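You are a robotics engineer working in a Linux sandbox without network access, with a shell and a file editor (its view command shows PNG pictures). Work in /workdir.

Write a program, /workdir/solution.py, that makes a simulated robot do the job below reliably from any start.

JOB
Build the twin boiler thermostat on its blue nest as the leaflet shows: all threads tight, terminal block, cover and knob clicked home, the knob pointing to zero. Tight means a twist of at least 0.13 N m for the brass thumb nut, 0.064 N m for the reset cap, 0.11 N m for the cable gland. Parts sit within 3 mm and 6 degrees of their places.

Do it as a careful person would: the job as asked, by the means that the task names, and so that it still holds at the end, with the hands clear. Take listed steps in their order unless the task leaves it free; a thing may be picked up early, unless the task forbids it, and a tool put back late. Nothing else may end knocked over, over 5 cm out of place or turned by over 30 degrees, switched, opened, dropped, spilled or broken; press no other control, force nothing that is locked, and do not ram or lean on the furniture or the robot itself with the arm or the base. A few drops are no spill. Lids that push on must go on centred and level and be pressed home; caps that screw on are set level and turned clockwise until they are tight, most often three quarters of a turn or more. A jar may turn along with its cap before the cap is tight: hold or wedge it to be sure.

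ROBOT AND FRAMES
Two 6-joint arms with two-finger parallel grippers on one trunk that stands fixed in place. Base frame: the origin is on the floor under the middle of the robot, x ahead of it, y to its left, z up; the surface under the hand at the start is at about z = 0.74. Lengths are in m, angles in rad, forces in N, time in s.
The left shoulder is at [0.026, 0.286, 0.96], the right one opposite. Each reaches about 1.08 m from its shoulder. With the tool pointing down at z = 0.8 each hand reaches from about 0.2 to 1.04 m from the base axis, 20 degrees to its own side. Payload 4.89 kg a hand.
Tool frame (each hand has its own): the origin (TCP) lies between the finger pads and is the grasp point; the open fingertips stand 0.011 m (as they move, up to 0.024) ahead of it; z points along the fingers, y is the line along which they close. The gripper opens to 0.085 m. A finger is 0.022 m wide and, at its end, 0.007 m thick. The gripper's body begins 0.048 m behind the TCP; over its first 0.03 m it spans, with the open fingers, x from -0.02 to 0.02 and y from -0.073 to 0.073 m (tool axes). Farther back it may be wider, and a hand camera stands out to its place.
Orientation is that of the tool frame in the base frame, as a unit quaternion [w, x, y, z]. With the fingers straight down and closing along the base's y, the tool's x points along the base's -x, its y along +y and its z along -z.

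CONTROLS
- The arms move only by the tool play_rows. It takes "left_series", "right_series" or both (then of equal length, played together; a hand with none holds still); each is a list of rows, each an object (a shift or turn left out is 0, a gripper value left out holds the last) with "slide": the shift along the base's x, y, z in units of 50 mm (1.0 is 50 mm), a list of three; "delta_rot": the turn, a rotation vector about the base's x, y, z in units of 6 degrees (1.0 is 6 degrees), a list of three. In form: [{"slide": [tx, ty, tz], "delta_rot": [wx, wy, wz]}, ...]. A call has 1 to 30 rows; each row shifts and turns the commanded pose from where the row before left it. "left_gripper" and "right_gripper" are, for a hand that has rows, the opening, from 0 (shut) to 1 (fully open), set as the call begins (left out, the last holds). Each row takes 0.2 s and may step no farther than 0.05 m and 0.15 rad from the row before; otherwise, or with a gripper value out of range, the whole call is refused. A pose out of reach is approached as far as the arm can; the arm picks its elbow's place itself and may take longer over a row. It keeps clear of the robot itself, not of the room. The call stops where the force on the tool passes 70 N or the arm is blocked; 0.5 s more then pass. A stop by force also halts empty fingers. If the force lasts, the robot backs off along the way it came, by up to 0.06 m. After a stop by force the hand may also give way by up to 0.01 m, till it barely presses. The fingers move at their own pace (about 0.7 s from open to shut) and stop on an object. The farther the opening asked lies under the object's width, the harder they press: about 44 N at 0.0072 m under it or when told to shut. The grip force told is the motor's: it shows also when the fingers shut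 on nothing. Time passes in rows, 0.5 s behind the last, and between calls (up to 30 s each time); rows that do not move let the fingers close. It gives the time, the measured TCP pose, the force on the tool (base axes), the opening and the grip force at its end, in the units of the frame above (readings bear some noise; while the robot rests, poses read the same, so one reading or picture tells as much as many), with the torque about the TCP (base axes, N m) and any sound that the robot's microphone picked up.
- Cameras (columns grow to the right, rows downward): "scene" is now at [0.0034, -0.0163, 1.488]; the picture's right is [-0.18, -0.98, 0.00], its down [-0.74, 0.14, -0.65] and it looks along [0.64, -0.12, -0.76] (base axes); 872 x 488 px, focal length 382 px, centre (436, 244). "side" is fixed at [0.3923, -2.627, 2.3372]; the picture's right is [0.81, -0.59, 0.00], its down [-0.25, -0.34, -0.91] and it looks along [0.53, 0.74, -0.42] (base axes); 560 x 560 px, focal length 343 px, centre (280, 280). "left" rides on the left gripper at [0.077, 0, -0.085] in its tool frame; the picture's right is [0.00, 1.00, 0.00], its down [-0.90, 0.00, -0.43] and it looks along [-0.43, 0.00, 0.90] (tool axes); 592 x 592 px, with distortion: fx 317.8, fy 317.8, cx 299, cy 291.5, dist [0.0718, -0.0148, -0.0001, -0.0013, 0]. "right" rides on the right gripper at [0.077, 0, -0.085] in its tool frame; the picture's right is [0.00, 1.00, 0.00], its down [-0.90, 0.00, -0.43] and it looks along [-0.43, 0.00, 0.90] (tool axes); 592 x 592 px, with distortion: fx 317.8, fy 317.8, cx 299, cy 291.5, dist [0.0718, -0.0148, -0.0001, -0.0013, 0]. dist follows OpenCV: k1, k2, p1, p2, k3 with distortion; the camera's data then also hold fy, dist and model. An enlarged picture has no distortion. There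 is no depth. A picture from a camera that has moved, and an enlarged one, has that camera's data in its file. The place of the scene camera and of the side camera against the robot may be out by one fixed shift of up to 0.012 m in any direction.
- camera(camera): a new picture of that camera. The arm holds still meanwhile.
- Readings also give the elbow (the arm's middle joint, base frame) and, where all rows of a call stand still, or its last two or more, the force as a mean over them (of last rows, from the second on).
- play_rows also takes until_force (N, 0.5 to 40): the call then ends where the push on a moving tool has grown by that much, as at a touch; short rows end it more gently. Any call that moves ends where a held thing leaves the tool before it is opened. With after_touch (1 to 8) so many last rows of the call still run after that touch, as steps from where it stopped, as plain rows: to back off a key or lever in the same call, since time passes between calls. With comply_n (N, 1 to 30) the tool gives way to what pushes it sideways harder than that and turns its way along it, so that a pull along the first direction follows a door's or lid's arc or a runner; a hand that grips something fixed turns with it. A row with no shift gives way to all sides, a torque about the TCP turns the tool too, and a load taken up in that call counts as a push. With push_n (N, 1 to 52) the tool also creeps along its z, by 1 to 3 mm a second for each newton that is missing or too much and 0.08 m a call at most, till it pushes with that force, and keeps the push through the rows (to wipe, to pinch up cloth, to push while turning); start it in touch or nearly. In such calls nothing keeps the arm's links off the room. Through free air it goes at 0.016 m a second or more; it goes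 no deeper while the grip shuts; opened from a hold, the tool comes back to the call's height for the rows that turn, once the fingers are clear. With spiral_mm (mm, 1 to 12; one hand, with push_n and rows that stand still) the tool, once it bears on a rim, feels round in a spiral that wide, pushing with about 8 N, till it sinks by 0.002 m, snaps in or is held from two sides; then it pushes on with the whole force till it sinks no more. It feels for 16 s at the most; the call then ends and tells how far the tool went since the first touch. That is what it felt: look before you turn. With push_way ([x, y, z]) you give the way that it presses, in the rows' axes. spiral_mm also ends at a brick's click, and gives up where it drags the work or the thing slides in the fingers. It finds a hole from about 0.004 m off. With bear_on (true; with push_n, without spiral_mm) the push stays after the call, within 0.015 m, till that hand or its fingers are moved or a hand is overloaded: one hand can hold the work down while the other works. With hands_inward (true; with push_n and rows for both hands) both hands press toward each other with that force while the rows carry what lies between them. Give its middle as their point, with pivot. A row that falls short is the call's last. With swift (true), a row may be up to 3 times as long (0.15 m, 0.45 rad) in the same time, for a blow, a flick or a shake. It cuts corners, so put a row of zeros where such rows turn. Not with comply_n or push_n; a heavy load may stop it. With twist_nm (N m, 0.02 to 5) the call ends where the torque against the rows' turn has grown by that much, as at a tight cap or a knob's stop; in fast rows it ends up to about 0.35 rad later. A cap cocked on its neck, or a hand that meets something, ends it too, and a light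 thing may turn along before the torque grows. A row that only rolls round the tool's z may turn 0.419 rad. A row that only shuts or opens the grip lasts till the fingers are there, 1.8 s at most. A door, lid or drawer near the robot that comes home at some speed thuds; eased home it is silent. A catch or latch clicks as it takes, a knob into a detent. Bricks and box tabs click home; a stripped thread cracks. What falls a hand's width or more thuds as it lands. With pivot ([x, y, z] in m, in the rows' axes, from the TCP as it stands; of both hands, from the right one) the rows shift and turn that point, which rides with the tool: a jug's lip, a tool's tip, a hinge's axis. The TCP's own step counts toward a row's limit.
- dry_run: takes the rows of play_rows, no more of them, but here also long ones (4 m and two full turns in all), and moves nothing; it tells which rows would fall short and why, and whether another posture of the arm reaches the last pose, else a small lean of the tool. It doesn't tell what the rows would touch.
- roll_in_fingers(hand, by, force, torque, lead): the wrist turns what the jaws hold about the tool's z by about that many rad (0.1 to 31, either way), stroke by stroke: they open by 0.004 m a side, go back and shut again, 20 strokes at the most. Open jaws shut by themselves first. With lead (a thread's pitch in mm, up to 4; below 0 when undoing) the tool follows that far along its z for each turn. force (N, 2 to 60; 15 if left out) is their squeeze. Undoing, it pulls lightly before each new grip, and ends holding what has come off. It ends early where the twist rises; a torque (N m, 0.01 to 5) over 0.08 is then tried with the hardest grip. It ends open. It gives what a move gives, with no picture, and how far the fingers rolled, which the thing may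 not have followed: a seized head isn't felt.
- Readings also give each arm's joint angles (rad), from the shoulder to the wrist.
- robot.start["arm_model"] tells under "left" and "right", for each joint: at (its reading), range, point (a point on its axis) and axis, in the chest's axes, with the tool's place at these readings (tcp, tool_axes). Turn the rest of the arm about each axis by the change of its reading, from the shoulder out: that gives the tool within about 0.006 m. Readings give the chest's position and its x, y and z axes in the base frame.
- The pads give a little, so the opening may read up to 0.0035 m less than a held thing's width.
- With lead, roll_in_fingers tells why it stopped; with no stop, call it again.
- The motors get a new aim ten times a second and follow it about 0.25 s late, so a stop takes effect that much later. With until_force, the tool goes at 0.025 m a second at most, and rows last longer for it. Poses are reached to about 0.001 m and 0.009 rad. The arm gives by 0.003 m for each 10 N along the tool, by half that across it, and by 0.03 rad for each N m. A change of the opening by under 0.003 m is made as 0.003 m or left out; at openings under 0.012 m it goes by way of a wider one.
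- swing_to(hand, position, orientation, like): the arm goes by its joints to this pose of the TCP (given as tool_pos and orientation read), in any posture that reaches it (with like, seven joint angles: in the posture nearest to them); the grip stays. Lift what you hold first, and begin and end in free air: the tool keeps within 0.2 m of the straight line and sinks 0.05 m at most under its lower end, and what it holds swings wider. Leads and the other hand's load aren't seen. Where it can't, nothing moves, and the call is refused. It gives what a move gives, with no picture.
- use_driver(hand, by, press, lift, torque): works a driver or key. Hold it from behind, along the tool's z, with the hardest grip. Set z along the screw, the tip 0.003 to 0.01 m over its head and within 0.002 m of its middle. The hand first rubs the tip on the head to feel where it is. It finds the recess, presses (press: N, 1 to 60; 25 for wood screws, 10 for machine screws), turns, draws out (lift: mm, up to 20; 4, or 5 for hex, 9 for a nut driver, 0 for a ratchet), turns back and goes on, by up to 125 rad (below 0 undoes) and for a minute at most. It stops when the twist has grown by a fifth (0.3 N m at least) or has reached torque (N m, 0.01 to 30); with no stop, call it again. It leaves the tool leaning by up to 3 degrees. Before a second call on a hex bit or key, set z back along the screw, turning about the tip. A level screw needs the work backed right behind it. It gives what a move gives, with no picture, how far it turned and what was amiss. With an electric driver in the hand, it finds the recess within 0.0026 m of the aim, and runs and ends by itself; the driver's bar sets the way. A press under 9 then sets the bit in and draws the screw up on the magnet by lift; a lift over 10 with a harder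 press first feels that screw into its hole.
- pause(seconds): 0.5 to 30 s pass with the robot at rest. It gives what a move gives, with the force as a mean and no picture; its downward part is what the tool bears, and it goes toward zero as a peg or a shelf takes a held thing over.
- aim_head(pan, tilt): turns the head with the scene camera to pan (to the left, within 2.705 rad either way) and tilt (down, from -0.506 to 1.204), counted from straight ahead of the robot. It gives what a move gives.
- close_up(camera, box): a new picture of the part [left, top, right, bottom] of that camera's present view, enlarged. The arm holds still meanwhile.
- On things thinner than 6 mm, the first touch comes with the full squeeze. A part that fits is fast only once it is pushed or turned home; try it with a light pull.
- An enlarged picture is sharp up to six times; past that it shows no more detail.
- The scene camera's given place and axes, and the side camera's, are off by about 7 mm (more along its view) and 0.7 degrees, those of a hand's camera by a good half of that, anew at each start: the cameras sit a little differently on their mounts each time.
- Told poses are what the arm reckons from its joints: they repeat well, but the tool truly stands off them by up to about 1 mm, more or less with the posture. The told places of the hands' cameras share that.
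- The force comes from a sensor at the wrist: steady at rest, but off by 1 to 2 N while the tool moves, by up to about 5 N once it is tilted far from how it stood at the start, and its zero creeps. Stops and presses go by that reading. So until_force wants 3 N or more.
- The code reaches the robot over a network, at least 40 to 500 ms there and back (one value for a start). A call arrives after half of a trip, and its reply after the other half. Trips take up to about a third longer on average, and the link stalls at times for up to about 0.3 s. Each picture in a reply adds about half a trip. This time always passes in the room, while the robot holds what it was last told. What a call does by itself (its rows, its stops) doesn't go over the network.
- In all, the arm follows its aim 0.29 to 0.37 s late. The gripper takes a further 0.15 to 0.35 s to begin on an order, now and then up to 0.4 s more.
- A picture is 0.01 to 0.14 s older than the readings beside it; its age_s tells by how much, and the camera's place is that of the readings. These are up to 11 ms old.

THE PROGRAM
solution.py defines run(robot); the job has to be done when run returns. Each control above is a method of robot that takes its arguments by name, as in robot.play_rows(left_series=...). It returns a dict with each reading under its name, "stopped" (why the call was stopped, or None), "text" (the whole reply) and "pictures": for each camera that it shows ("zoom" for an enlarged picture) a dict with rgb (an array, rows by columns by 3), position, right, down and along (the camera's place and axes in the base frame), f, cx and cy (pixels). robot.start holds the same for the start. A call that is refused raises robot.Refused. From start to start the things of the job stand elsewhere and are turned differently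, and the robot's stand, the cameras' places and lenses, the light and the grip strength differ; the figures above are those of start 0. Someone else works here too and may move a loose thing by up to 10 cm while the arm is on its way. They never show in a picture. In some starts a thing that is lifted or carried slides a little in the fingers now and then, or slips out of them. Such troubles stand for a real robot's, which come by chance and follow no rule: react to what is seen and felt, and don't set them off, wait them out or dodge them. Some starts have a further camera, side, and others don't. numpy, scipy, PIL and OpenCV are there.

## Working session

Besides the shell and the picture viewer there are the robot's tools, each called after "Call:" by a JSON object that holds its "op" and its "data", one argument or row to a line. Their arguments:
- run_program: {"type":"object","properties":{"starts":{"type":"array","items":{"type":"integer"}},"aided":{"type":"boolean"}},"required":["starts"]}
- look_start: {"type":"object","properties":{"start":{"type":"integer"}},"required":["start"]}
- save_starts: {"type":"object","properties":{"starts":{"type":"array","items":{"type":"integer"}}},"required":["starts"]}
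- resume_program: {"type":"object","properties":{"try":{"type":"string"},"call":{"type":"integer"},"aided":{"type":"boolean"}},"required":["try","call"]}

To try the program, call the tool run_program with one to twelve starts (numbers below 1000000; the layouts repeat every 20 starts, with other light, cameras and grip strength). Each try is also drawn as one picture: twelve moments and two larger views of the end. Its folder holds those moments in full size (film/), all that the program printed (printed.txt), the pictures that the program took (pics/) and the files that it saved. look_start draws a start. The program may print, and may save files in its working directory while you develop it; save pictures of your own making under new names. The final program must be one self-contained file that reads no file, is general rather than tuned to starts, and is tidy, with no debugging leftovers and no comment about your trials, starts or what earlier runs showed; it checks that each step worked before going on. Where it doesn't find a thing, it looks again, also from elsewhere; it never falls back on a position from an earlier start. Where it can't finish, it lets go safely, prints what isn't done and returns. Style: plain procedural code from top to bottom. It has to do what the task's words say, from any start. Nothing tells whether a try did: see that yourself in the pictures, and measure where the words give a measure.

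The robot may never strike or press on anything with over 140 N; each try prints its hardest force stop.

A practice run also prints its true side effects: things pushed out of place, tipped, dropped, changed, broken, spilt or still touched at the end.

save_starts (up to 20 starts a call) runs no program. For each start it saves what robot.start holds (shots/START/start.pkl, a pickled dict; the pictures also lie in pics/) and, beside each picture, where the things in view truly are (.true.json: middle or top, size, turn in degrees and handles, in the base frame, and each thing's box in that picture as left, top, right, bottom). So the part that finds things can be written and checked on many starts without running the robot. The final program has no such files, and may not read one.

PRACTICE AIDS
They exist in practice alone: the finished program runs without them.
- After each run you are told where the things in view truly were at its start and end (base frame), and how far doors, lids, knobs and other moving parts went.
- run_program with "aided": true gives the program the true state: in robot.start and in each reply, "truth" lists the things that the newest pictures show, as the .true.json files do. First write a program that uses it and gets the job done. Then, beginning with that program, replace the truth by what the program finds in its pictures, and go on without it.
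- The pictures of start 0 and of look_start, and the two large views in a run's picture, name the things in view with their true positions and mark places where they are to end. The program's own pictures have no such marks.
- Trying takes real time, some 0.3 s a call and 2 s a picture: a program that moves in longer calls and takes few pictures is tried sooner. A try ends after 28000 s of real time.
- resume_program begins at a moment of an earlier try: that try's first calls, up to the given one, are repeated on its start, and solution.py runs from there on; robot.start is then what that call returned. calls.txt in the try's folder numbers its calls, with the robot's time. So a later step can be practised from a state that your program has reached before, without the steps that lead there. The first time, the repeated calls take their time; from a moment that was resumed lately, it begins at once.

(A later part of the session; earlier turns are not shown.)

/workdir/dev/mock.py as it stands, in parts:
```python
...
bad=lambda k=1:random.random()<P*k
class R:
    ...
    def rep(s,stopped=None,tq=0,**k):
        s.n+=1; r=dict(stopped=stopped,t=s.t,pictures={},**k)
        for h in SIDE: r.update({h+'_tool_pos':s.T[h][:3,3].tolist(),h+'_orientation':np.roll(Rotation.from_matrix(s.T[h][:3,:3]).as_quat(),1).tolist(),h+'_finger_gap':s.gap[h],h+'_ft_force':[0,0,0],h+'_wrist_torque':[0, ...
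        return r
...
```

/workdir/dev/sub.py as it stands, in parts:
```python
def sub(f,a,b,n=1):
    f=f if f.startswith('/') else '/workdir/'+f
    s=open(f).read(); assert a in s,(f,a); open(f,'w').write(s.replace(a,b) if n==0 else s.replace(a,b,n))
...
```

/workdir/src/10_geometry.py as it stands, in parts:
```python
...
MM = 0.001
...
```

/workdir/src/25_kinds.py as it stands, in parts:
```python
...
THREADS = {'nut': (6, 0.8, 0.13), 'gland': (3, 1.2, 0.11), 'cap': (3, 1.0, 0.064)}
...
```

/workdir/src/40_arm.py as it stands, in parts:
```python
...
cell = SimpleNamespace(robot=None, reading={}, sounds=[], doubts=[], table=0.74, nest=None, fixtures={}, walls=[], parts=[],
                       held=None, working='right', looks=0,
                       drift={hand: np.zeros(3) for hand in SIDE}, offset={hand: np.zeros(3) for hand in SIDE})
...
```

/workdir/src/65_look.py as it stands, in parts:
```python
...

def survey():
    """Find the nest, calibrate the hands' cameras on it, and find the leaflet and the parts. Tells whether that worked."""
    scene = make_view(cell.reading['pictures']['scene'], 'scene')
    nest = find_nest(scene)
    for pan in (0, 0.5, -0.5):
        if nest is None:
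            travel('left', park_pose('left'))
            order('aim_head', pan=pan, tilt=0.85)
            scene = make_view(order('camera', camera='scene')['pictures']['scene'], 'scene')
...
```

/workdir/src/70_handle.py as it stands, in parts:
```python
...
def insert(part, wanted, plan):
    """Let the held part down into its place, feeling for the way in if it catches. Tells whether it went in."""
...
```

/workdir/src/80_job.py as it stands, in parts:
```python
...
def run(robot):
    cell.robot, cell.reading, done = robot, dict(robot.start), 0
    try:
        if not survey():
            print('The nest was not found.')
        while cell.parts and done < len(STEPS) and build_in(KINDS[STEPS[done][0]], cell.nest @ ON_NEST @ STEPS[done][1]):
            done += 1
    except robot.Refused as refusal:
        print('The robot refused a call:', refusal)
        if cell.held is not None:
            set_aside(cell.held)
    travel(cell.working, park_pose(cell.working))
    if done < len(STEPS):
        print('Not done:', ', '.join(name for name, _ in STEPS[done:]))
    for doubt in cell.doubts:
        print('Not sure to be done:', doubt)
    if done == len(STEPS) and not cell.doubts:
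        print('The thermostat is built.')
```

```bash
cd /workdir; cat dev/harness.py dev/env.py dev/mock.py dev/build.sh dev/main1.py dev/ov.py dev/vw.py dev/sub.py
```

```text
# ================================================================ DEV HARNESS
import os, sys, pickle, time, glob
sys.path.insert(0,'/workdir/dev')
np.set_printoptions(precision=2,suppress=True,linewidth=170)
_src=open('/workdir/dev/env.py').read(); exec(_src[_src.index('def overlay'):_src.index('def rectify')])
H=SimpleNamespace(cmd={},n=0,t=0,log=open('log.txt','w'),pic=0,start=int(os.getcwd().split('start')[-1].split('_')[0]),t0=time.time(),last=None)
os.makedirs('ov',exist_ok=True); os.makedirs('vw',exist_ok=True)
_print=print
def print(*a,**k):
    _print(*a,**k); _print(*a,file=H.log,flush=True)
def log(*a): _print(*a,file=H.log,flush=True)
_order=order
def order(name,**a):
    hh=a.get('hand') or a.get('camera') or ('left' if 'left_series' in a else 'right')
    raw=lambda:frame(Rotation.from_quat(np.roll(cell.reading[hh+'_orientation'],-1)).as_matrix(),cell.reading[hh+'_tool_pos'])
    if hh in SIDE and hh not in H.cmd: H.cmd[hh]=raw()
    r=_order(name,**a); err=''
    if hh in SIDE:
        for row in a.get(hh+'_series',[]): H.cmd[hh]=frame(turn(np.radians(6*np.array(row.get('delta_rot',[0,0,0.]))))@H.cmd[hh][:3,:3],H.cmd[hh][:3,3]+.05*np.array(row.get('slide',[0,0,0.])))
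        err=f"e{(raw()-H.cmd[hh])[:3,3]*1000}{np.degrees(rotvec(raw()[:3,:3]@H.cmd[hh][:3,:3].T))}"
        if r['stopped'] or 'push_n' in a or name=='roll_in_fingers' or np.linalg.norm((raw()-H.cmd[hh])[:3,3])>.005: H.cmd[hh]=raw(); err+='!'
        if name=='close_up': log('      pic',err)
    H.n+=1; H.t=r.get('t',H.t); H.last=r
    if name!='close_up':
        h=a.get('hand') or ('left' if 'left_series' in a else 'right')
        rest={k:(len(v) if k.endswith('series') else round(v,3) if isinstance(v,float) else v) for k,v in a.items()}
        extra={k:v for k,v in r.items() if not k.startswith(('left','right','chest','head','pictures','text','truth')) and k!='t' and v}
        p=apply(inverse(cell.nest),tool(h)[:3,3])*1000 if cell.nest is not None else 0
        log(f"    #{H.n} {H.t:.1f} {name} {rest} -> {p} F{np.array(r[h+'_ft_force']).round(1)} Tz{r[h+'_wrist_torque'][2]:.3f} gap{finger_gap(h):.1f} g{r[h+'_gripper_force']:.0f} {err}",{k:str(v)[:90] for k,v in extra.items()} or '')
        if name!='play_rows' or 'push_n' in a or 'twist_nm' in a or 'ound' in r['text'] or ('!' in err and not r['stopped']): log('       |',' / '.join(l for l in r['text'].split('\n') if not l.startswith(('left_','right_','chest','head','t:','truth')))[:700])
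    return r
MODELS={id(k.model):n for n,k in KINDS.items()}; MODELS.update({id(m):n for n,(m,_) in FIXTURES.items()})
def keepview(v):
    if not hasattr(v,'file'):
        v.file=f'vw/{H.n}.pkl'
    return v.file
def delta(new,old,model):
    d=(apply(new,model.middle)-apply(old,model.middle))*1000; return f"d{d} r{np.degrees(rotvec(new[:3,:3]@old[:3,:3].T))}"
def snap(tag,view,items,others=()):
    im=overlay(view,items,None,420,others,k=1,rad=9); cv2.putText(im,f'{H.n} {tag}',(3,14),0,.5,(0,255,255),1,cv2.LINE_AA)
    H.pic+=1; cv2.imwrite(f'ov/{H.n:04d}_{H.pic:04d}_{tag.split()[0]}.jpg',im,[cv2.IMWRITE_JPEG_QUALITY,85])
def dump(tag,**kw):
    def enc(x):
        if isinstance(x,SimpleNamespace) and hasattr(x,'rgb'):
            return dict(view=1,png=cv2.imencode('.jpg',x.rgb[...,::-1],[cv2.IMWRITE_JPEG_QUALITY,97,cv2.IMWRITE_JPEG_SAMPLING_FACTOR,cv2.IMWRITE_JPEG_SAMPLING_FACTOR_444])[1],f=x.f,centre=x.centre,told=x.told,camera=x.camera,blockers=enc(x.blockers),tool=getattr(x,'tool',None),gap=finger_gap(x.camera) if x.camera in SIDE else 0)
        if isinstance(x,SimpleNamespace) and hasattr(x,'slabs'): return ('model',MODELS.get(id(x),'leaflet' if x is LEAFLET else 'panel' if x is BACK_PANEL else 'gripper'))
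        if isinstance(x,(list,tuple)): return [enc(y) for y in x]
        return x
    pickle.dump(dict({k:enc(v) for k,v in kw.items()},mount=dict(MOUNT_ERROR),cream=dict(CREAM),nest=cell.nest),open(f'vw/{H.n:04d}_{H.pic:04d}_{tag}.pkl','wb'))
_refit=refit
def refit(kind,pose,views,reach,spread,others=()):
    new,s=_refit(kind,pose,views,reach,spread,others); ride=views[-1].told is CAMERA_MOUNT
    log(f"      fit {kind.name}{' in hand' if ride else ''} v{len(views)} {delta(new,pose,kind.model)} s{s:.2f}"+(f" at {apply(new,kind.model.middle)*1000}" if ride else ''))
    snap(f"{kind.name}{' hand' if ride else ''} {s:.2f}",views[-1],[(kind.model,new)],others); dump(kind.name,views=views,pose=pose,new=new,others=others,ride=ride); return new,s
_fit_group=fit_group
def fit_group(things,pivot,views,reach,spread,others=()):
    m,s=_fit_group(things,pivot,views,reach,spread,others)
    if sys._getframe(1).f_code.co_name!='fit_pose':
        log(f"      group v{len(views)} d{(apply(m,pivot[:3,3])-pivot[:3,3])*1000} r{np.degrees(rotvec(m[:3,:3]))} s{s:.2f}")
        snap(f'group {s:.2f}',views[-1],[(a,m@b) for a,b in things]); dump('group',views=views,things=things,pivot=pivot,motion=m)
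    return m,s
_plan_move=plan_move
def plan_move(part,goals,things):
    t=time.time(); m=_plan_move(part,goals,things)
    tl=lambda T:f"{np.degrees(np.arccos(min(1,-T[2,2]))):.0f}"
    if m is None: print('  no plan',part.kind.name)
    else: print(f"  [{H.n} t{H.t:.0f} r{time.time()-H.t0:.0f}] plan {part.kind.name} at {apply(inverse(cell.nest)@part.pose,part.kind.model.middle)*1000} {m.hand} w{m.width:.0f} z{apply(inverse(part.pose)@m.take,[0,0,fingertip(m.width)*MM])[2]*1000:.1f} {tl(m.take)}>{tl(m.leave)} way{m.way[2]:.1f} n{m.moves} to {m.target.base} c{m.cost:.0f} {time.time()-t:.0f}s")
    return m
def checkpoint(tag):
    if cell.held is not None: return
    st={k:v for k,v in vars(cell).items() if k not in('robot','parts','walls','fixtures','views')}
    st['parts']=[{**vars(p),'kind':p.kind.name} for p in cell.parts]; st['leaflet']=cell.walls[0][1]
    os.makedirs('/workdir/keep/ck',exist_ok=True); pickle.dump((st,dict(MOUNT_ERROR),dict(CREAM),H.n),open(f'/workdir/keep/ck/{H.start}_{H.t:.2f}.pkl','wb'))
    print(f'CHECKPOINT call {H.n} t {H.t:.2f} {tag}')
def restore(robot):
    H.t=robot.start['t']
    if H.t==0: return False
    f=min(glob.glob(f'/workdir/keep/ck/{H.start}_*.pkl'),key=lambda f:abs(float(f.split('_')[-1][:-4])-H.t)); print('restore',f,H.t)
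    st,m,c,H.n=pickle.load(open(f,'rb')); MOUNT_ERROR.update(m); CREAM.update(c); lf=st.pop('leaflet'); parts=st.pop('parts'); vars(cell).update(st); set_nest(cell.nest)
    cell.walls=[(LEAFLET,lf),(BACK_PANEL,cell.nest)]; cell.parts=[SimpleNamespace(**{**p,'kind':KINDS[p['kind']]}) for p in parts]
    cell.reading.update({k:v for k,v in robot.start.items() if k.startswith(tuple(SIDE))}); return True
def cached_survey():
    exec(_src[_src.index('def load_survey'):_src.index('LAYOUTS=')].replace("    d['truth']=","    #"),globals())
    L=H.start%20; d=survey(L); cal=pickle.load(open(f'/workdir/keep/survey/cal{L}.pkl','rb'))
    for h in SIDE: balance(h,[v for v in d['vs'] if v.camera==h]); cell.offset[h]=cell.nest[:3,3]-cal[h][1][:3,3]; cell.drift[h]=cell.offset[h].copy()
    lf,found=pickle.load(open(f'/workdir/keep/survey/found{L}.pkl','rb'))
    cell.walls=[(LEAFLET,lf),(BACK_PANEL,cell.nest)]; cell.parts=[SimpleNamespace(kind=KINDS[n],pose=p,base=None,seated=False) for n,p in found]
    travel('left',park_pose('left')); cell.working=None; travel('right',park_pose('right')); cell.working=None
"""dev: exec the source files into one namespace"""
import glob,sys,pickle,time,os,json
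sys.path.insert(0,'/workdir/dev')
for _f in sorted(glob.glob('/workdir/src/*.py')): exec(compile(open(_f).read(),_f,'exec'))
np.set_printoptions(precision=3,suppress=True,linewidth=170)
from sheet import sheet
def overlay(view,items,crop=None,size=None,others=(),k=2,col=(255,0,255),rad=12):
    im=cv2.resize(view.rgb[...,::-1],None,fx=k,fy=k,interpolation=cv2.INTER_CUBIC); U=[np.zeros((0,2))]
    for model,pose in items:
        local=inverse(eye_pose(view))@pose
        ch=facing_edges(model,inverse(local)[:3,3]); ch=ch[unblocked(view,model,pose,model.points[ch],[o for o in items if o[1] is not pose]+list(others))]
        U.append((pixels(view,apply(local,model.points[ch]))+.5)*k-.5)
    U=np.concatenate(U)
    lo=np.zeros(2,int); hi=np.array(im.shape[1::-1])
    if crop and len(U):
        c=(U.min(0)+U.max(0))/2; r=min((U.max(0)-U.min(0)).max()/2*float(crop)*1.1+8,hi.min()/2); lo=np.clip(c-r,0,hi-2*r).astype(int); hi=lo+int(2*r)
    im=im[lo[1]:hi[1],lo[0]:hi[0]]; s=(size or 592)/im.shape[1]; im=cv2.resize(im,None,fx=s,fy=s,interpolation=cv2.INTER_AREA if s<1 else cv2.INTER_CUBIC)
    for u in (U-lo+.5)*s-.5: cv2.circle(im,tuple((u*16).round().astype(int).tolist()),rad,col,-1,cv2.LINE_AA,4)
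    return im
def rectify(view,pose,xr,yr,k,z=0):
    X,Y=np.meshgrid(np.arange(xr[0],xr[1],1/k),np.arange(yr[1],yr[0],-1/k)); P=np.stack([X,Y,X*0+z],-1)*MM
    return lookup(view.rgb,pixels(view,apply(inverse(eye_pose(view))@pose,P)))[...,::-1].copy()
def load_survey(s):
    d=pickle.load(open(f'/workdir/keep/survey/{s}.pkl','rb'))
    for i,v in enumerate(d['views']):
        v.rgb=cv2.imdecode(v.png,1)[...,::-1].copy(); v.i=i; v.whole=None
        if v.camera in SIDE: v.blockers=[(gripper_shape(round(v.gap),6),v.tool)]
    return d
def survey(L):
    d=load_survey(L); cal=pickle.load(open(f'/workdir/keep/survey/cal{L}.pkl','rb'))
    for h in cal: MOUNT_ERROR[h]=cal[h][0]
    N=cal['right'][1].copy(); N[:3,3]=(N[:3,3]+cal['left'][1][:3,3])/2; set_nest(N); cell.table=N[2,3]
    d['vs']=[v for v in d['views'] if v.tag in('survey','near')]
    for v in d['views']:
        if v.camera in SIDE: v.told=shifted(v.told,N[:3,3]-cal[v.camera][1][:3,3]); v.blockers=[(m,shifted(p,N[:3,3]-cal[v.camera][1][:3,3])) for m,p in v.blockers]
    d['truth']=json.load(open(f'/workdir/shots/{L}/pics/000_scene.true.json'))['things']
    return d
LAYOUTS=(0,1,2,3,4,5,6,7,8,9,12,16)
"""logic smoke test: kinematic fake robot, vision stubbed, random failures"""
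exec(open('/workdir/dev/env.py').read())
import random,collections
L=int(sys.argv[1]); P=float(sys.argv[2]); random.seed(int(sys.argv[3]) if len(sys.argv)>3 else 0)
bad=lambda k=1:random.random()<P*k
class R:
    class Refused(Exception): pass
    def __init__(s):
        s.start=pickle.load(open(f'/workdir/shots/{L}/start.pkl','rb')); s.t=0; s.n=0; s.turned=0
        s.T={h:frame(Rotation.from_quat(np.roll(s.start[h+'_orientation'],-1)).as_matrix(),s.start[h+'_tool_pos']) for h in SIDE}; s.gap={h:.085 for h in SIDE}
    def rep(s,stopped=None,tq=0,**k):
        s.n+=1; r=dict(stopped=stopped,t=s.t,pictures={},**k)
        for h in SIDE: r.update({h+'_tool_pos':s.T[h][:3,3].tolist(),h+'_orientation':np.roll(Rotation.from_matrix(s.T[h][:3,:3]).as_quat(),1).tolist(),h+'_finger_gap':s.gap[h],h+'_ft_force':[0,0,0],h+'_wrist_torque':[0,0,tq]})
        return r
    def play_rows(s,**a):
        h='left' if 'left_series' in a else 'right'; rows=a[h+'_series']; assert 1<=len(rows)<=30; st=None; s.t+=.7+.2*len(rows); json.dumps(a)
        if h+'_gripper' in a:
            g=a[h+'_gripper']*.085; p=cell.held or s.part
            s.gap[h]=g if p is None or g>p.width*MM else 0 if s.gap[h]==0 or bad(.3) and not cell.held else p.width*MM
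        for r in rows:
            d=np.array(r['slide'])*.05; w=np.radians(6*np.array(r['delta_rot'])); roll=np.linalg.norm(np.cross(w,s.T[h][:3,2]))<1e-3 and np.linalg.norm(d)<1e-6
            assert np.linalg.norm(d)<=.05 and np.linalg.norm(w)<=(.419 if roll else .15),(d,w)
            s.T[h]=frame(turn(w)@s.T[h][:3,:3],s.T[h][:3,3]+d)
            if 'twist_nm' in a:
                s.turned+=np.linalg.norm(w)
                if s.turned>THREADS[cell.held.kind.name][0]*6.28 or bad(.02): st='twist'; break
        if cell.held is None: s.turned=0
        if 'until_force' in a and sys._getframe(5).f_code.co_name in('insert','press_on'):
            s.T[h][2,3]+=.007+(.008 if bad(2) else 0); st='force'
        elif 'until_force' in a and bad(.2): st='force'
        if cell.held and 'until_force' not in a and len(rows)>4 and 'twist_nm' not in a and bad(.1): s.gap[h]=0; st='left the tool'; print('   DROP')
        if 'spiral_mm' in a and bad(5): s.T[h][2,3]-=.008
        return s.rep(st,.2 if s.turned>THREADS.get(cell.held and cell.held.kind.name,(99,))[0]*6.28 or bad(.1) else 0,**({'heard':'snap'} if 'push_n' in a and not bad(4) else {}))
    def roll_in_fingers(s,**a): json.dumps(a); assert abs(a['by'])<=31; print('   undo',a); s.turned=0; return s.rep()
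    def close_up(s,camera,box):
        s.t+=.3; E=s.T[camera]@CAMERA_MOUNT; json.dumps(box); assert min(box)>=0 and max(box)<=592
        r=s.rep(); r['pictures']={'zoom':dict(rgb=np.zeros((8,8,3),np.uint8),position=E[:3,3],right=E[:3,0],down=E[:3,1],along=E[:3,2],f=600,cx=4,cy=4)}; return r
robot=R(); robot.part=None
cal=pickle.load(open(f'/workdir/keep/survey/cal{L}.pkl','rb')); lf,found=pickle.load(open(f'/workdir/keep/survey/found{L}.pkl','rb'))
calibrate=lambda h,v:(print('cal',h,len(v)) or cal[h][1],.7); balance=lambda h,v:0; find_leaflet=lambda v:lf
fit_pose_real=fit_pose
def refit(kind,pose,views,*a): return pose,(.2 if bad(.5) else .8)
colour_score=lambda *a:1; traced=lambda p,v:None; views_of=lambda *a:[]
def look_in_hand(p): return None if not holding(p) or bad(.3) else .003 if bad() else 0
_fg=fit_group
def fit_group(things,*a): return _fg(things,*a) if not cell.parts else (np.eye(4),.8)
def search(kind,views,low,high,known,anyhow=False):
    assert len(views)>=2,len(views)
    for n,p in found:
        if n==kind.name and overlap(kind.model,p,known)<.003 and not any(np.allclose(p[:2,3],q[:2,3],atol=.003) for m,q in known if m is kind.model):
            return SimpleNamespace(pose=p,edges=.7,score=1) if not bad() else None
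_take=take
def take(part,plan):
    robot.part=part; r=_take(part,plan); print(f'[{robot.n} t{robot.t:.0f} r{time.time()-t0:.0f}]',part.kind.name,plan.hand,'->',plan.target.base,'ok' if r else 'TAKE FAILED',flush=True); return r
for _n in('set_aside','look_for','press_on','move_away','pictures_around','bench_pictures'):
    def _w(f,n):
        def g(*a): r=f(*a); print('   ',n,a[0].kind.name if a and hasattr(a[0],'kind') else '',len(r) if isinstance(r,list) else ''); return r
        return g
    globals()[_n]=_w(globals()[_n],_n)
t0=time.time(); run(robot)
#!/bin/bash
# build.sh [main file] [extra python line]
cd /workdir; cat src/*.py > solution.py
if [ -n "$1" ]; then cat dev/harness.py dev/$1.py >> solution.py; echo "$2" >> solution.py; fi
python3 -m py_compile solution.py
def shift_part(part,goals):
    for _ in range(5):
        plan=plan_move(part,goals(),obstacles(part))
        if plan is None: return False
        if not take(part,plan):
            print('  take failed')
            if part.pose is None or cell.held: return False
            continue
        if not put(part,plan): print('  put failed'); return cell.held is None and plan.moves==1
        if plan.moves==1: return True
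        checkpoint('hop')
def run(robot):
    cell.robot=robot; cell.reading=dict(robot.start)
    if not restore(robot): cached_survey()
    for part in [p for p in cell.parts if p.kind.name=='sensor' and not p.base]:
        if not shift_part(part,lambda:[s for s in resting_stops(part.kind,obstacles(part)) if s.base]): return
        checkpoint('staged')
    for name,seat in STEPS[sum(p.seated for p in cell.parts):UPTO]:
        part=[p for p in cell.parts if p.kind.name==name and not p.seated][0]
        if not shift_part(part,lambda:[stop_at(cell.nest@ON_NEST@seat,'nest',True)]): return
        checkpoint(name)
import sys,glob,cv2,os
sys.path.insert(0,'/workdir/dev')
from sheet import sheet
d=glob.glob(f'/workdir/runs/{sys.argv[1]}*')[0] if not os.path.isdir('/workdir/runs/'+sys.argv[1]) else '/workdir/runs/'+sys.argv[1]
a,b=int(sys.argv[2]),int(sys.argv[3]); pat=sys.argv[4] if len(sys.argv)>4 else ''
F=[f for f in sorted(glob.glob(d+'/ov/*.jpg')) if a<=int(os.path.basename(f)[:4])<=b and pat in os.path.basename(f)]
F=list({os.path.basename(f)[:4]:f for f in F}.values())
n=len(F); sheet([cv2.imread(f) for f in F],'/workdir/view/s.jpg',4 if n<=12 else 5 if n<=20 else 6 if n<=30 else 8,420 if n<=12 else 360 if n<=20 else 300 if n<=30 else 240)
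exec(open('/workdir/dev/env.py').read())
def model_of(n): return KINDS[n].model if n in KINDS else FIXTURES[n][0] if n in FIXTURES else {'leaflet':LEAFLET,'panel':BACK_PANEL}[n]
def loadvw(f):
    d=pickle.load(open(f,'rb')); MOUNT_ERROR.update(d['mount']); CREAM.update(d['cream']); set_nest(d['nest']); cell.table=d['nest'][2,3]
    def dec(x,gap=0):
        if isinstance(x,dict) and x.get('view'):
            v=SimpleNamespace(**x); v.rgb=cv2.imdecode(x['png'],1)[...,::-1].copy(); v.cache={}; v.whole=None; v.blockers=dec(x['blockers'],x['gap'])
            if np.allclose(v.told,CAMERA_MOUNT): v.told=CAMERA_MOUNT
            return v
        if isinstance(x,tuple) and x[0]=='model': return gripper_shape(round(gap),6) if x[1]=='gripper' else model_of(x[1])
        if isinstance(x,list): return [dec(y,gap) for y in x]
        return x
    out=SimpleNamespace(**{k:dec(v) for k,v in d.items()}); out.name=f.split('_')[-1][:-4]; out.n=int(os.path.basename(f)[:4]); out.f=f
    return out
def files(run,name='*'): return sorted(glob.glob(f'/workdir/runs/{run}*/vw/*_{name}.pkl'))
def sub(f,a,b,n=1):
    f=f if f.startswith('/') else '/workdir/'+f
    s=open(f).read(); assert a in s,(f,a); open(f,'w').write(s.replace(a,b) if n==0 else s.replace(a,b,n))
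def between(f,a,b,new):
    """replace from the start of a up to (not including) b; b=None: to the end"""
    f=f if f.startswith('/') else '/workdir/'+f
    s=open(f).read(); i=s.index(a); j=len(s) if b is None else s.index(b,i+1); open(f,'w').write(s[:i]+new+s[j:])
```

```bash
cd /workdir; export OMP_NUM_THREADS=1 OPENBLAS_NUM_THREADS=1
sed -i 's/^def survey():/def survey_bench():/' src/65_look.py; sed -i 's/if not survey():/if not survey_bench():/' src/80_job.py
(timeout 550 python3 dev/mock.py 3 0 > /tmp/m3.txt 2>&1 &) ; timeout 550 python3 dev/mock.py 0 0.08 1 > /tmp/m0.txt 2>&1; sleep 2; tail -50 /tmp/m3.txt; echo; tail -80 /tmp/m0.txt
```

```text
    set_aside nut 
[1105 t1601 r49] nut right -> nest ok
   undo {'hand': 'right', 'by': -31, 'force': 40, 'lead': -0.8}
    set_aside nut 
[1286 t1869 r52] nut right -> nest ok
   undo {'hand': 'right', 'by': -31, 'force': 40, 'lead': -0.8}
    set_aside nut 
[1467 t2138 r56] nut right -> nest ok
   undo {'hand': 'right', 'by': -31, 'force': 40, 'lead': -0.8}
    set_aside nut 
[1648 t2407 r59] nut right -> nest ok
   undo {'hand': 'right', 'by': -31, 'force': 40, 'lead': -0.8}
    set_aside nut 
[1829 t2675 r62] nut right -> nest ok
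   undo {'hand': 'right', 'by': -31, 'force': 40, 'lead': -0.8}
    set_aside nut 
[2010 t2944 r65] nut right -> nest ok
   undo {'hand': 'right', 'by': -31, 'force': 40, 'lead': -0.8}
    set_aside nut 
[2191 t3212 r69] nut right -> nest ok
   undo {'hand': 'right', 'by': -31, 'force': 40, 'lead': -0.8}
    set_aside nut 
[2372 t3481 r72] nut right -> nest ok
   undo {'hand': 'right', 'by': -31, 'force': 40, 'lead': -0.8}
    set_aside nut 
[2553 t3750 r75] nut right -> nest ok
   undo {'hand': 'right', 'by': -31, 'force': 40, 'lead': -0.8}
    set_aside nut 
[2734 t4018 r78] nut right -> nest ok
   undo {'hand': 'right', 'by': -31, 'force': 40, 'lead': -0.8}
    set_aside nut 
[2915 t4287 r80] nut right -> nest ok
   undo {'hand': 'right', 'by': -31, 'force': 40, 'lead': -0.8}
    set_aside nut 
[3096 t4555 r83] nut right -> nest ok
   undo {'hand': 'right', 'by': -31, 'force': 40, 'lead': -0.8}
    set_aside nut 
[3277 t4824 r86] nut right -> nest ok
   undo {'hand': 'right', 'by': -31, 'force': 40, 'lead': -0.8}
    set_aside nut 
[3458 t5093 r89] nut right -> nest ok
   undo {'hand': 'right', 'by': -31, 'force': 40, 'lead': -0.8}
    set_aside nut 
[3639 t5361 r92] nut right -> nest ok
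   undo {'hand': 'right', 'by': -31, 'force': 40, 'lead': -0.8}
    set_aside nut 
[3820 t5630 r96] nut right -> nest ok
   undo {'hand': 'right', 'by': -31, 'force': 40, 'lead': -0.8}
    set_aside nut 
Not done: nut, nut, cover, gland, cap, bezel, knob

    pictures_around  3
[286 t477 r46] deck left -> nest TAKE FAILED
    pictures_around  4
    look_for deck 
[304 t510 r47] deck right -> nest ok
[323 t535 r48] deck right -> nest ok
[341 t561 r49] pin left -> nest TAKE FAILED
    pictures_around  4
    look_for pin 
[358 t593 r50] pin left -> nest ok
[387 t631 r51] pin left -> nest ok
[406 t657 r53] blade left -> nest ok
[426 t689 r60] blade right -> None ok
[444 t718 r60] blade right -> nest ok
[473 t756 r61] spring right -> nest ok
    set_aside spring 
[492 t780 r63] spring right -> nest ok
[511 t804 r63] spring right -> nest ok
    set_aside spring 
[530 t829 r65] spring right -> nest ok
[549 t852 r66] terminal right -> nest ok
[569 t877 r68] bridge right -> nest ok
[588 t903 r69] nut right -> nest ok
    set_aside nut 
[607 t930 r71] nut right -> nest ok
   undo {'hand': 'right', 'by': -31, 'force': 40, 'lead': -0.8}
    set_aside nut 
[787 t1199 r75] nut right -> nest ok
   undo {'hand': 'right', 'by': -31, 'force': 40, 'lead': -0.8}
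    set_aside nut 
[968 t1470 r78] nut right -> nest ok
   undo {'hand': 'right', 'by': -31, 'force': 40, 'lead': -0.8}
    set_aside nut 
[1149 t1740 r81] nut right -> nest ok
   undo {'hand': 'right', 'by': -31, 'force': 40, 'lead': -0.8}
    set_aside nut 
[1330 t2011 r83] nut right -> nest ok
    set_aside nut 
    pictures_around  3
    look_for nut 
[1350 t2052 r86] nut right -> nest TAKE FAILED
[1359 t2062 r89] nut right -> nest ok
   undo {'hand': 'right', 'by': -31, 'force': 40, 'lead': -0.8}
    set_aside nut 
[1539 t2331 r92] nut right -> nest ok
    set_aside nut 
[1567 t2369 r95] nut right -> nest ok
   undo {'hand': 'right', 'by': -31, 'force': 40, 'lead': -0.8}
    set_aside nut 
[1741 t2631 r99] nut right -> nest TAKE FAILED
    pictures_around  4
    look_for nut 
[1758 t2660 r99] nut right -> nest ok
   undo {'hand': 'right', 'by': -31, 'force': 40, 'lead': -0.8}
    set_aside nut 
[1939 t2930 r103] nut right -> nest ok
   DROP
    set_aside nut 
    pictures_around  4
    look_for nut 
[1960 t2964 r104] nut right -> nest ok
   undo {'hand': 'right', 'by': -31, 'force': 40, 'lead': -0.8}
    set_aside nut 
[2134 t3226 r107] nut right -> nest TAKE FAILED
    pictures_around  4
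    look_for nut 
[2149 t3253 r113] nut right -> nest TAKE FAILED
    pictures_around  4
    look_for nut 
[2166 t3283 r114] nut right -> nest ok
   undo {'hand': 'right', 'by': -31, 'force': 40, 'lead': -0.8}
    set_aside nut 
[2347 t3552 r118] nut right -> nest ok
   undo {'hand': 'right', 'by': -31, 'force': 40, 'lead': -0.8}
    set_aside nut 
[2534 t3831 r121] nut right -> nest ok
   DROP
   undo {'hand': 'right', 'by': -31, 'force': 40, 'lead': -0.8}
    set_aside nut 
Not done: nut, nut, cover, gland, cap, bezel, knob
```

```bash
cd /workdir; export OMP_NUM_THREADS=1 OPENBLAS_NUM_THREADS=1
python3 - <<'E'
import sys; sys.path.insert(0,'dev')
from sub import *
sub('dev/mock.py',"return s.rep(st,.2 if s.turned>THREADS.get(cell.held and cell.held.kind.name,(99,))[0]*6.28 or bad(.1) else 0,","return s.rep(st,.2 if cell.held and s.gap[h]<(cell.held.width+1)*MM and (s.turned>THREADS.get(cell.held.kind.name,(99,))[0]*6.28 or bad(.1)) else 0,")
E
(timeout 550 python3 dev/mock.py 3 0 > /tmp/m3.txt 2>&1 &) ; timeout 550 python3 dev/mock.py 0 0.08 1 > /tmp/m0.txt 2>&1; sleep 2; tail -50 /tmp/m3.txt; echo; cat /tmp/m0.txt | head -120
```

```text
    bench_pictures  28
cal left 13
cal right 15
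    move_away sensor 
[60 t94 r6] sensor right -> rack ok
[79 t120 r7] chassis right -> nest ok
[98 t143 r9] sensor right -> nest ok
[117 t171 r15] sensor right -> None ok
[134 t197 r21] sensor right -> rack ok
[154 t229 r22] sensor left -> nest ok
[173 t257 r39] deck left -> None ok
[190 t277 r40] deck left -> nest ok
[209 t302 r40] deck left -> nest ok
[228 t328 r41] pin left -> nest ok
[247 t353 r42] pin left -> nest ok
[266 t377 r44] blade left -> nest ok
[285 t402 r45] blade left -> nest ok
[304 t427 r46] spring left -> nest ok
[323 t449 r47] spring left -> nest ok
[343 t476 r48] terminal right -> nest ok
[363 t502 r51] bridge right -> nest ok
[382 t526 r52] nut right -> nest ok
[430 t614 r53] nut right -> nest ok
[482 t711 r69] cover right -> None ok
[499 t737 r84] cover right -> None ok
[516 t760 r85] cover right -> nest ok
[536 t792 r89] gland right -> gland ring ok
[555 t819 r89] gland right -> nest ok
[591 t880 r94] cap right -> None ok
[608 t904 r95] cap right -> nest ok
[644 t962 r96] bezel right -> nest ok
[663 t987 r98] knob right -> nest ok
The thermostat is built.

    bench_pictures  28
cal left 13
cal right 15
[58 t93 r5] chassis right -> nest TAKE FAILED
    pictures_around  4
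    look_for chassis 
[76 t126 r6] chassis left -> nest TAKE FAILED
    pictures_around  4
    look_for chassis 
[93 t154 r7] chassis left -> nest ok
[113 t183 r12] sensor right -> None ok
[131 t212 r18] sensor left -> rack ok
   DROP
    set_aside sensor 
    pictures_around  4
    look_for sensor 
[153 t255 r24] sensor right -> None ok
[171 t285 r30] sensor left -> rack TAKE FAILED
    pictures_around  4
    look_for sensor 
[189 t320 r37] sensor right -> None ok
    set_aside sensor 
    pictures_around  3
    look_for sensor 
[213 t368 r45] sensor right -> None ok
    pictures_around  4
[232 t404 r51] sensor right -> rack TAKE FAILED
[242 t421 r56] sensor left -> None ok
[259 t446 r61] sensor left -> rack ok
[278 t476 r62] sensor left -> nest ok
    move_away spring 
[298 t507 r64] spring right -> None ok
    move_away cap 
[315 t529 r68] cap right -> None ok
    move_away spring 
[332 t552 r69] spring right -> None ok
    pictures_around  4
    look_for sensor 
    move_away spring 
    move_away cover 
[357 t592 r90] cover right -> None ok
    move_away spring 
    move_away deck 
[374 t613 r106] deck right -> None ok
[391 t636 r111] sensor right -> None ok
[402 t656 r115] sensor left -> rack TAKE FAILED
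    move_away gland 
[412 t674 r118] gland right -> None ok
    move_away deck 
[435 t707 r126] deck right -> None ok
    pictures_around  4
    look_for sensor 
    move_away spring 
    pictures_around  4
    look_for sensor 
    move_away spring 
Not done: sensor, deck, deck, pin, pin, blade, blade, spring, spring, terminal, bridge, nut, nut, cover, gland, cap, bezel, knob
```

```bash
cd /workdir; export OMP_NUM_THREADS=1 OPENBLAS_NUM_THREADS=1
(for L in 0 1 2 4 5 6; do timeout 500 python3 dev/mock.py $L 0 > /tmp/mk$L.txt 2>&1; done &) ; (for L in 7 8 9 12 16; do timeout 500 python3 dev/mock.py $L 0 > /tmp/mk$L.txt 2>&1; done &); cat dev/detect.py; cat dev/plan_test.py; cat dev/sheet.py; ls keep keep/survey keep/ck runs; df -h /workdir | tail -1; du -sh runs/* | tail -20
```

```text
exec(open('/workdir/dev/env.py').read())
DEBUG=bool(os.environ.get('D'))
NAMES={'block':'terminal'}
for L in map(int,sys.argv[1:]):
    t0=time.time(); d=survey(L); vs=d['vs']
    for h in SIDE: balance(h,[v for v in vs if v.camera==h])
    lf=find_leaflet(vs+d['views'][:1]); s=0; q=inverse(cell.nest)@lf; lf2,s2=lf,s; q2=inverse(cell.nest)@lf2
    print(L,'leaflet',q[:2,3]*1000,np.degrees(rotvec(q[:3,:3])[2]).round(1),round(s,2),round(time.time()-t0))
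    known=list(cell.fixtures.values())+[(LEAFLET,lf2)]; found=[]; msg=[]
    for name,kind in list(KINDS.items())*2:
        t1=time.time(); n=COUNTS.get(name,1)
        T=[t for t in d['truth'] if NAMES.get(t['name'].split()[-1],t['name'].split()[-1])==name and 'centre' in t]
        for _ in range(n-sum(a==name for a,_ in found)):
            p=search(kind,vs,np.array([-.62,-.21]),np.array([.62,.4]),known)
            if p is None: msg.append(f'MISSING {name}'); break
            p,e,c=p.pose,p.edges,p.colours; err=min([np.linalg.norm(apply(p,kind.model.middle)-t['centre'])*1000 for t in T],default=-1) if len(T)==n else 0
            known.append((kind.model,p)); found.append((name,p)); msg.append(f'{name} {e:.2f}/{c:.2f}'+(f' ERR{err:.0f}' if err>4 else ''))
        if time.time()-t1>4: msg.append(f'({time.time()-t1:.0f}s)')
    print(L,round(time.time()-t0),'s:','; '.join(msg),flush=True)
    pickle.dump((lf2,found),open(f'/workdir/keep/survey/found{L}.pkl','wb'))
    ims=[overlay(v,[(LEAFLET,lf)],None,190,rad=12) for v in sorted(vs,key=lambda v:-share_in_view(v,LEAFLET,lf))[:2]]
    for name,p in found:
        m=KINDS[name].model; V=views_of(m,p,vs); V=sorted(V,key=lambda v:-len(sampled_skin(v,m,p,known)[0])/len(m.skin)-share_in_view(v,m,p))[:1]
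        ims+=[overlay(v,[(m,p)],1.15,190,rad=8) for v in V]
    sheet(ims,f'/workdir/view/found{L}.jpg',11)
exec(open('/workdir/dev/env.py').read())
def world(L):
    cal=pickle.load(open(f'/workdir/keep/survey/cal{L}.pkl','rb')); N=cal['right'][1].copy(); N[:3,3]=(N[:3,3]+cal['left'][1][:3,3])/2; set_nest(N); cell.table=N[2,3]
    lf,found=pickle.load(open(f'/workdir/keep/survey/found{L}.pkl','rb'))
    cell.walls=[(LEAFLET,lf),(BACK_PANEL,N)]; cell.parts=[SimpleNamespace(kind=KINDS[n],pose=p,base=None,seated=False) for n,p in found]
def tl(T): return f"{np.degrees(np.arccos(-T[2,2])):.0f}{'^' if T[2,0]>.1 else 'v' if T[2,0]<-.1 else ''}"
def go(part,goals,name):
    out=[]
    for k in range(5):
        t=time.time(); m=plan_move(part,goals(),obstacles(part))
        if m is None: out.append('NOPLAN'); return out
        g=inverse(part.pose)@m.take; tip=apply(g,[0,0,fingertip(m.width)*MM])*1000
        out.append(f"{m.hand[0]} w{m.width:.0f} z{tip[2]:.1f} {tl(m.take)}>{tl(m.leave)}"+('' if m.way[2]>.99 else f' way{m.way[2]:.1f}')+f" c{m.cost:.0f}"+(f" {time.time()-t:.0f}s" if time.time()-t>3 else ''))
        part.pose,part.base=m.target.pose,m.target.base
        if m.target.seat or name=='stage' and m.moves==1: return out
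    return out+['LOOP']
if __name__=='__main__':
  for L in map(int,sys.argv[1:]):
    world(L); t0=time.time(); log=[]
    for part in [p for p in cell.parts if p.kind.name=='sensor']:
        log.append('stage: '+' | '.join(go(part,lambda:[s for s in resting_stops(part.kind,obstacles(part)) if s.base],'stage')))
    for name,seat in STEPS:
        part=[p for p in cell.parts if p.kind.name==name and not p.seated][0]
        base='nest'; S=cell.nest@ON_NEST@seat
        log.append(name+': '+' | '.join(go(part,lambda:[stop_at(S,base,True)],name))); part.pose=S; part.seated=True
    print(L,round(time.time()-t0),'s\n   '+'\n   '.join(log if os.environ.get('V') else [l for l in log if '|' in l or 'NOPLAN' in l or 'way' in l or 'stage' in l]),flush=True)
import sys,cv2,numpy as np,glob
def sheet(ims,out,cols,size=None,labels=None):
    if size: ims=[cv2.resize(i,(size,int(size*i.shape[0]/i.shape[1])),interpolation=cv2.INTER_AREA if size<i.shape[1] else cv2.INTER_CUBIC) for i in ims]
    H=max(i.shape[0] for i in ims); W=max(i.shape[1] for i in ims)
    rows=(len(ims)+cols-1)//cols; S=np.zeros((rows*H,cols*W,3),'u1')
    for k,i in enumerate(ims):
        y,x=k//cols*H,k%cols*W; S[y:y+i.shape[0],x:x+i.shape[1]]=i
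        if labels is not None: cv2.putText(S,str(labels[k]),(x+3,y+15),0,0.5,(0,255,255),1,cv2.LINE_AA)
    cv2.imwrite(out,S,[cv2.IMWRITE_JPEG_QUALITY,92])
if __name__=='__main__':
    run,cols,size=sys.argv[1],int(sys.argv[2]),int(sys.argv[3])
    ids=[]
    for a in sys.argv[4:]:
        if '-' in a: x,y=a.split('-'); ids+=range(int(x),int(y)+1)
        else: ids.append(int(a))
    d=glob.glob(f'/workdir/runs/{run}*')[0]
    F=sorted(glob.glob(f'{d}/pics/*_zoom.png')); sheet([cv2.imread(F[i]) for i in ids],'/workdir/view/s.jpg',cols,size,ids)
keep:
004_start0
005_start0
S.pkl
cal004.pkl
cal_model.pkl
ck
fit1.pkl
fit2.pkl
nest.pkl
nests.pkl
src_2300
survey
true

keep/ck:
20_165.80.pkl
20_258.90.pkl
20_292.70.pkl
20_34.30.pkl
20_36.00.pkl
20_36.40.pkl
20_514.80.pkl
20_74.80.pkl
23_1040.70.pkl
23_108.20.pkl
23_1081.00.pkl
23_1175.90.pkl
23_1212.80.pkl
23_1250.90.pkl
23_137.30.pkl
23_171.40.pkl
23_205.60.pkl
23_238.40.pkl
23_274.00.pkl
23_313.40.pkl
23_344.00.pkl
23_37.00.pkl
23_374.30.pkl
23_413.70.pkl
23_453.00.pkl
23_489.90.pkl
23_520.20.pkl
23_554.20.pkl
23_587.80.pkl
23_685.00.pkl
23_72.40.pkl
23_781.40.pkl
23_825.40.pkl
23_869.00.pkl
23_909.40.pkl
23_944.50.pkl
25_136.30.pkl
25_140.00.pkl
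25_172.40.pkl
25_177.20.pkl
25_211.60.pkl
25_217.80.pkl
25_41.00.pkl
25_41.10.pkl
25_410.50.pkl
25_445.20.pkl
25_634.20.pkl
25_88.90.pkl
25_91.50.pkl

keep/survey:
0.pkl
1.pkl
12.pkl
16.pkl
2.pkl
3.pkl
4.pkl
5.pkl
6.pkl
7.pkl
8.pkl
9.pkl
cal0.pkl
cal1.pkl
cal12.pkl
cal16.pkl
cal2.pkl
cal3.pkl
cal4.pkl
cal5.pkl
cal6.pkl
cal7.pkl
cal8.pkl
cal9.pkl
found0.pkl
found1.pkl
found12.pkl
found16.pkl
found2.pkl
found3.pkl
found4.pkl
found5.pkl
found6.pkl
found7.pkl
found8.pkl
found9.pkl

runs:
002_start0
003_start0
004_start0
005_start0
006_start12
006_start16
007_start20
007_start21
007_start22
007_start23
007_start24
007_start25
007_start26
007_start27
007_start28
007_start29
008_start20
008_start23
009_start23
010_start20
010_start25
011_start20
012_start20
012_start25
/dev/vda        252G  2.5G   79G   4% /
19M	runs/006_start12
22M	runs/006_start16
20M	runs/007_start20
20M	runs/007_start21
21M	runs/007_start22
19M	runs/007_start23
20M	runs/007_start24
18M	runs/007_start25
19M	runs/007_start26
19M	runs/007_start27
21M	runs/007_start28
21M	runs/007_start29
15M	runs/008_start20
43M	runs/008_start23
91M	runs/009_start23
22M	runs/010_start20
30M	runs/010_start25
20M	runs/011_start20
26M	runs/012_start20
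37M	runs/012_start25
```

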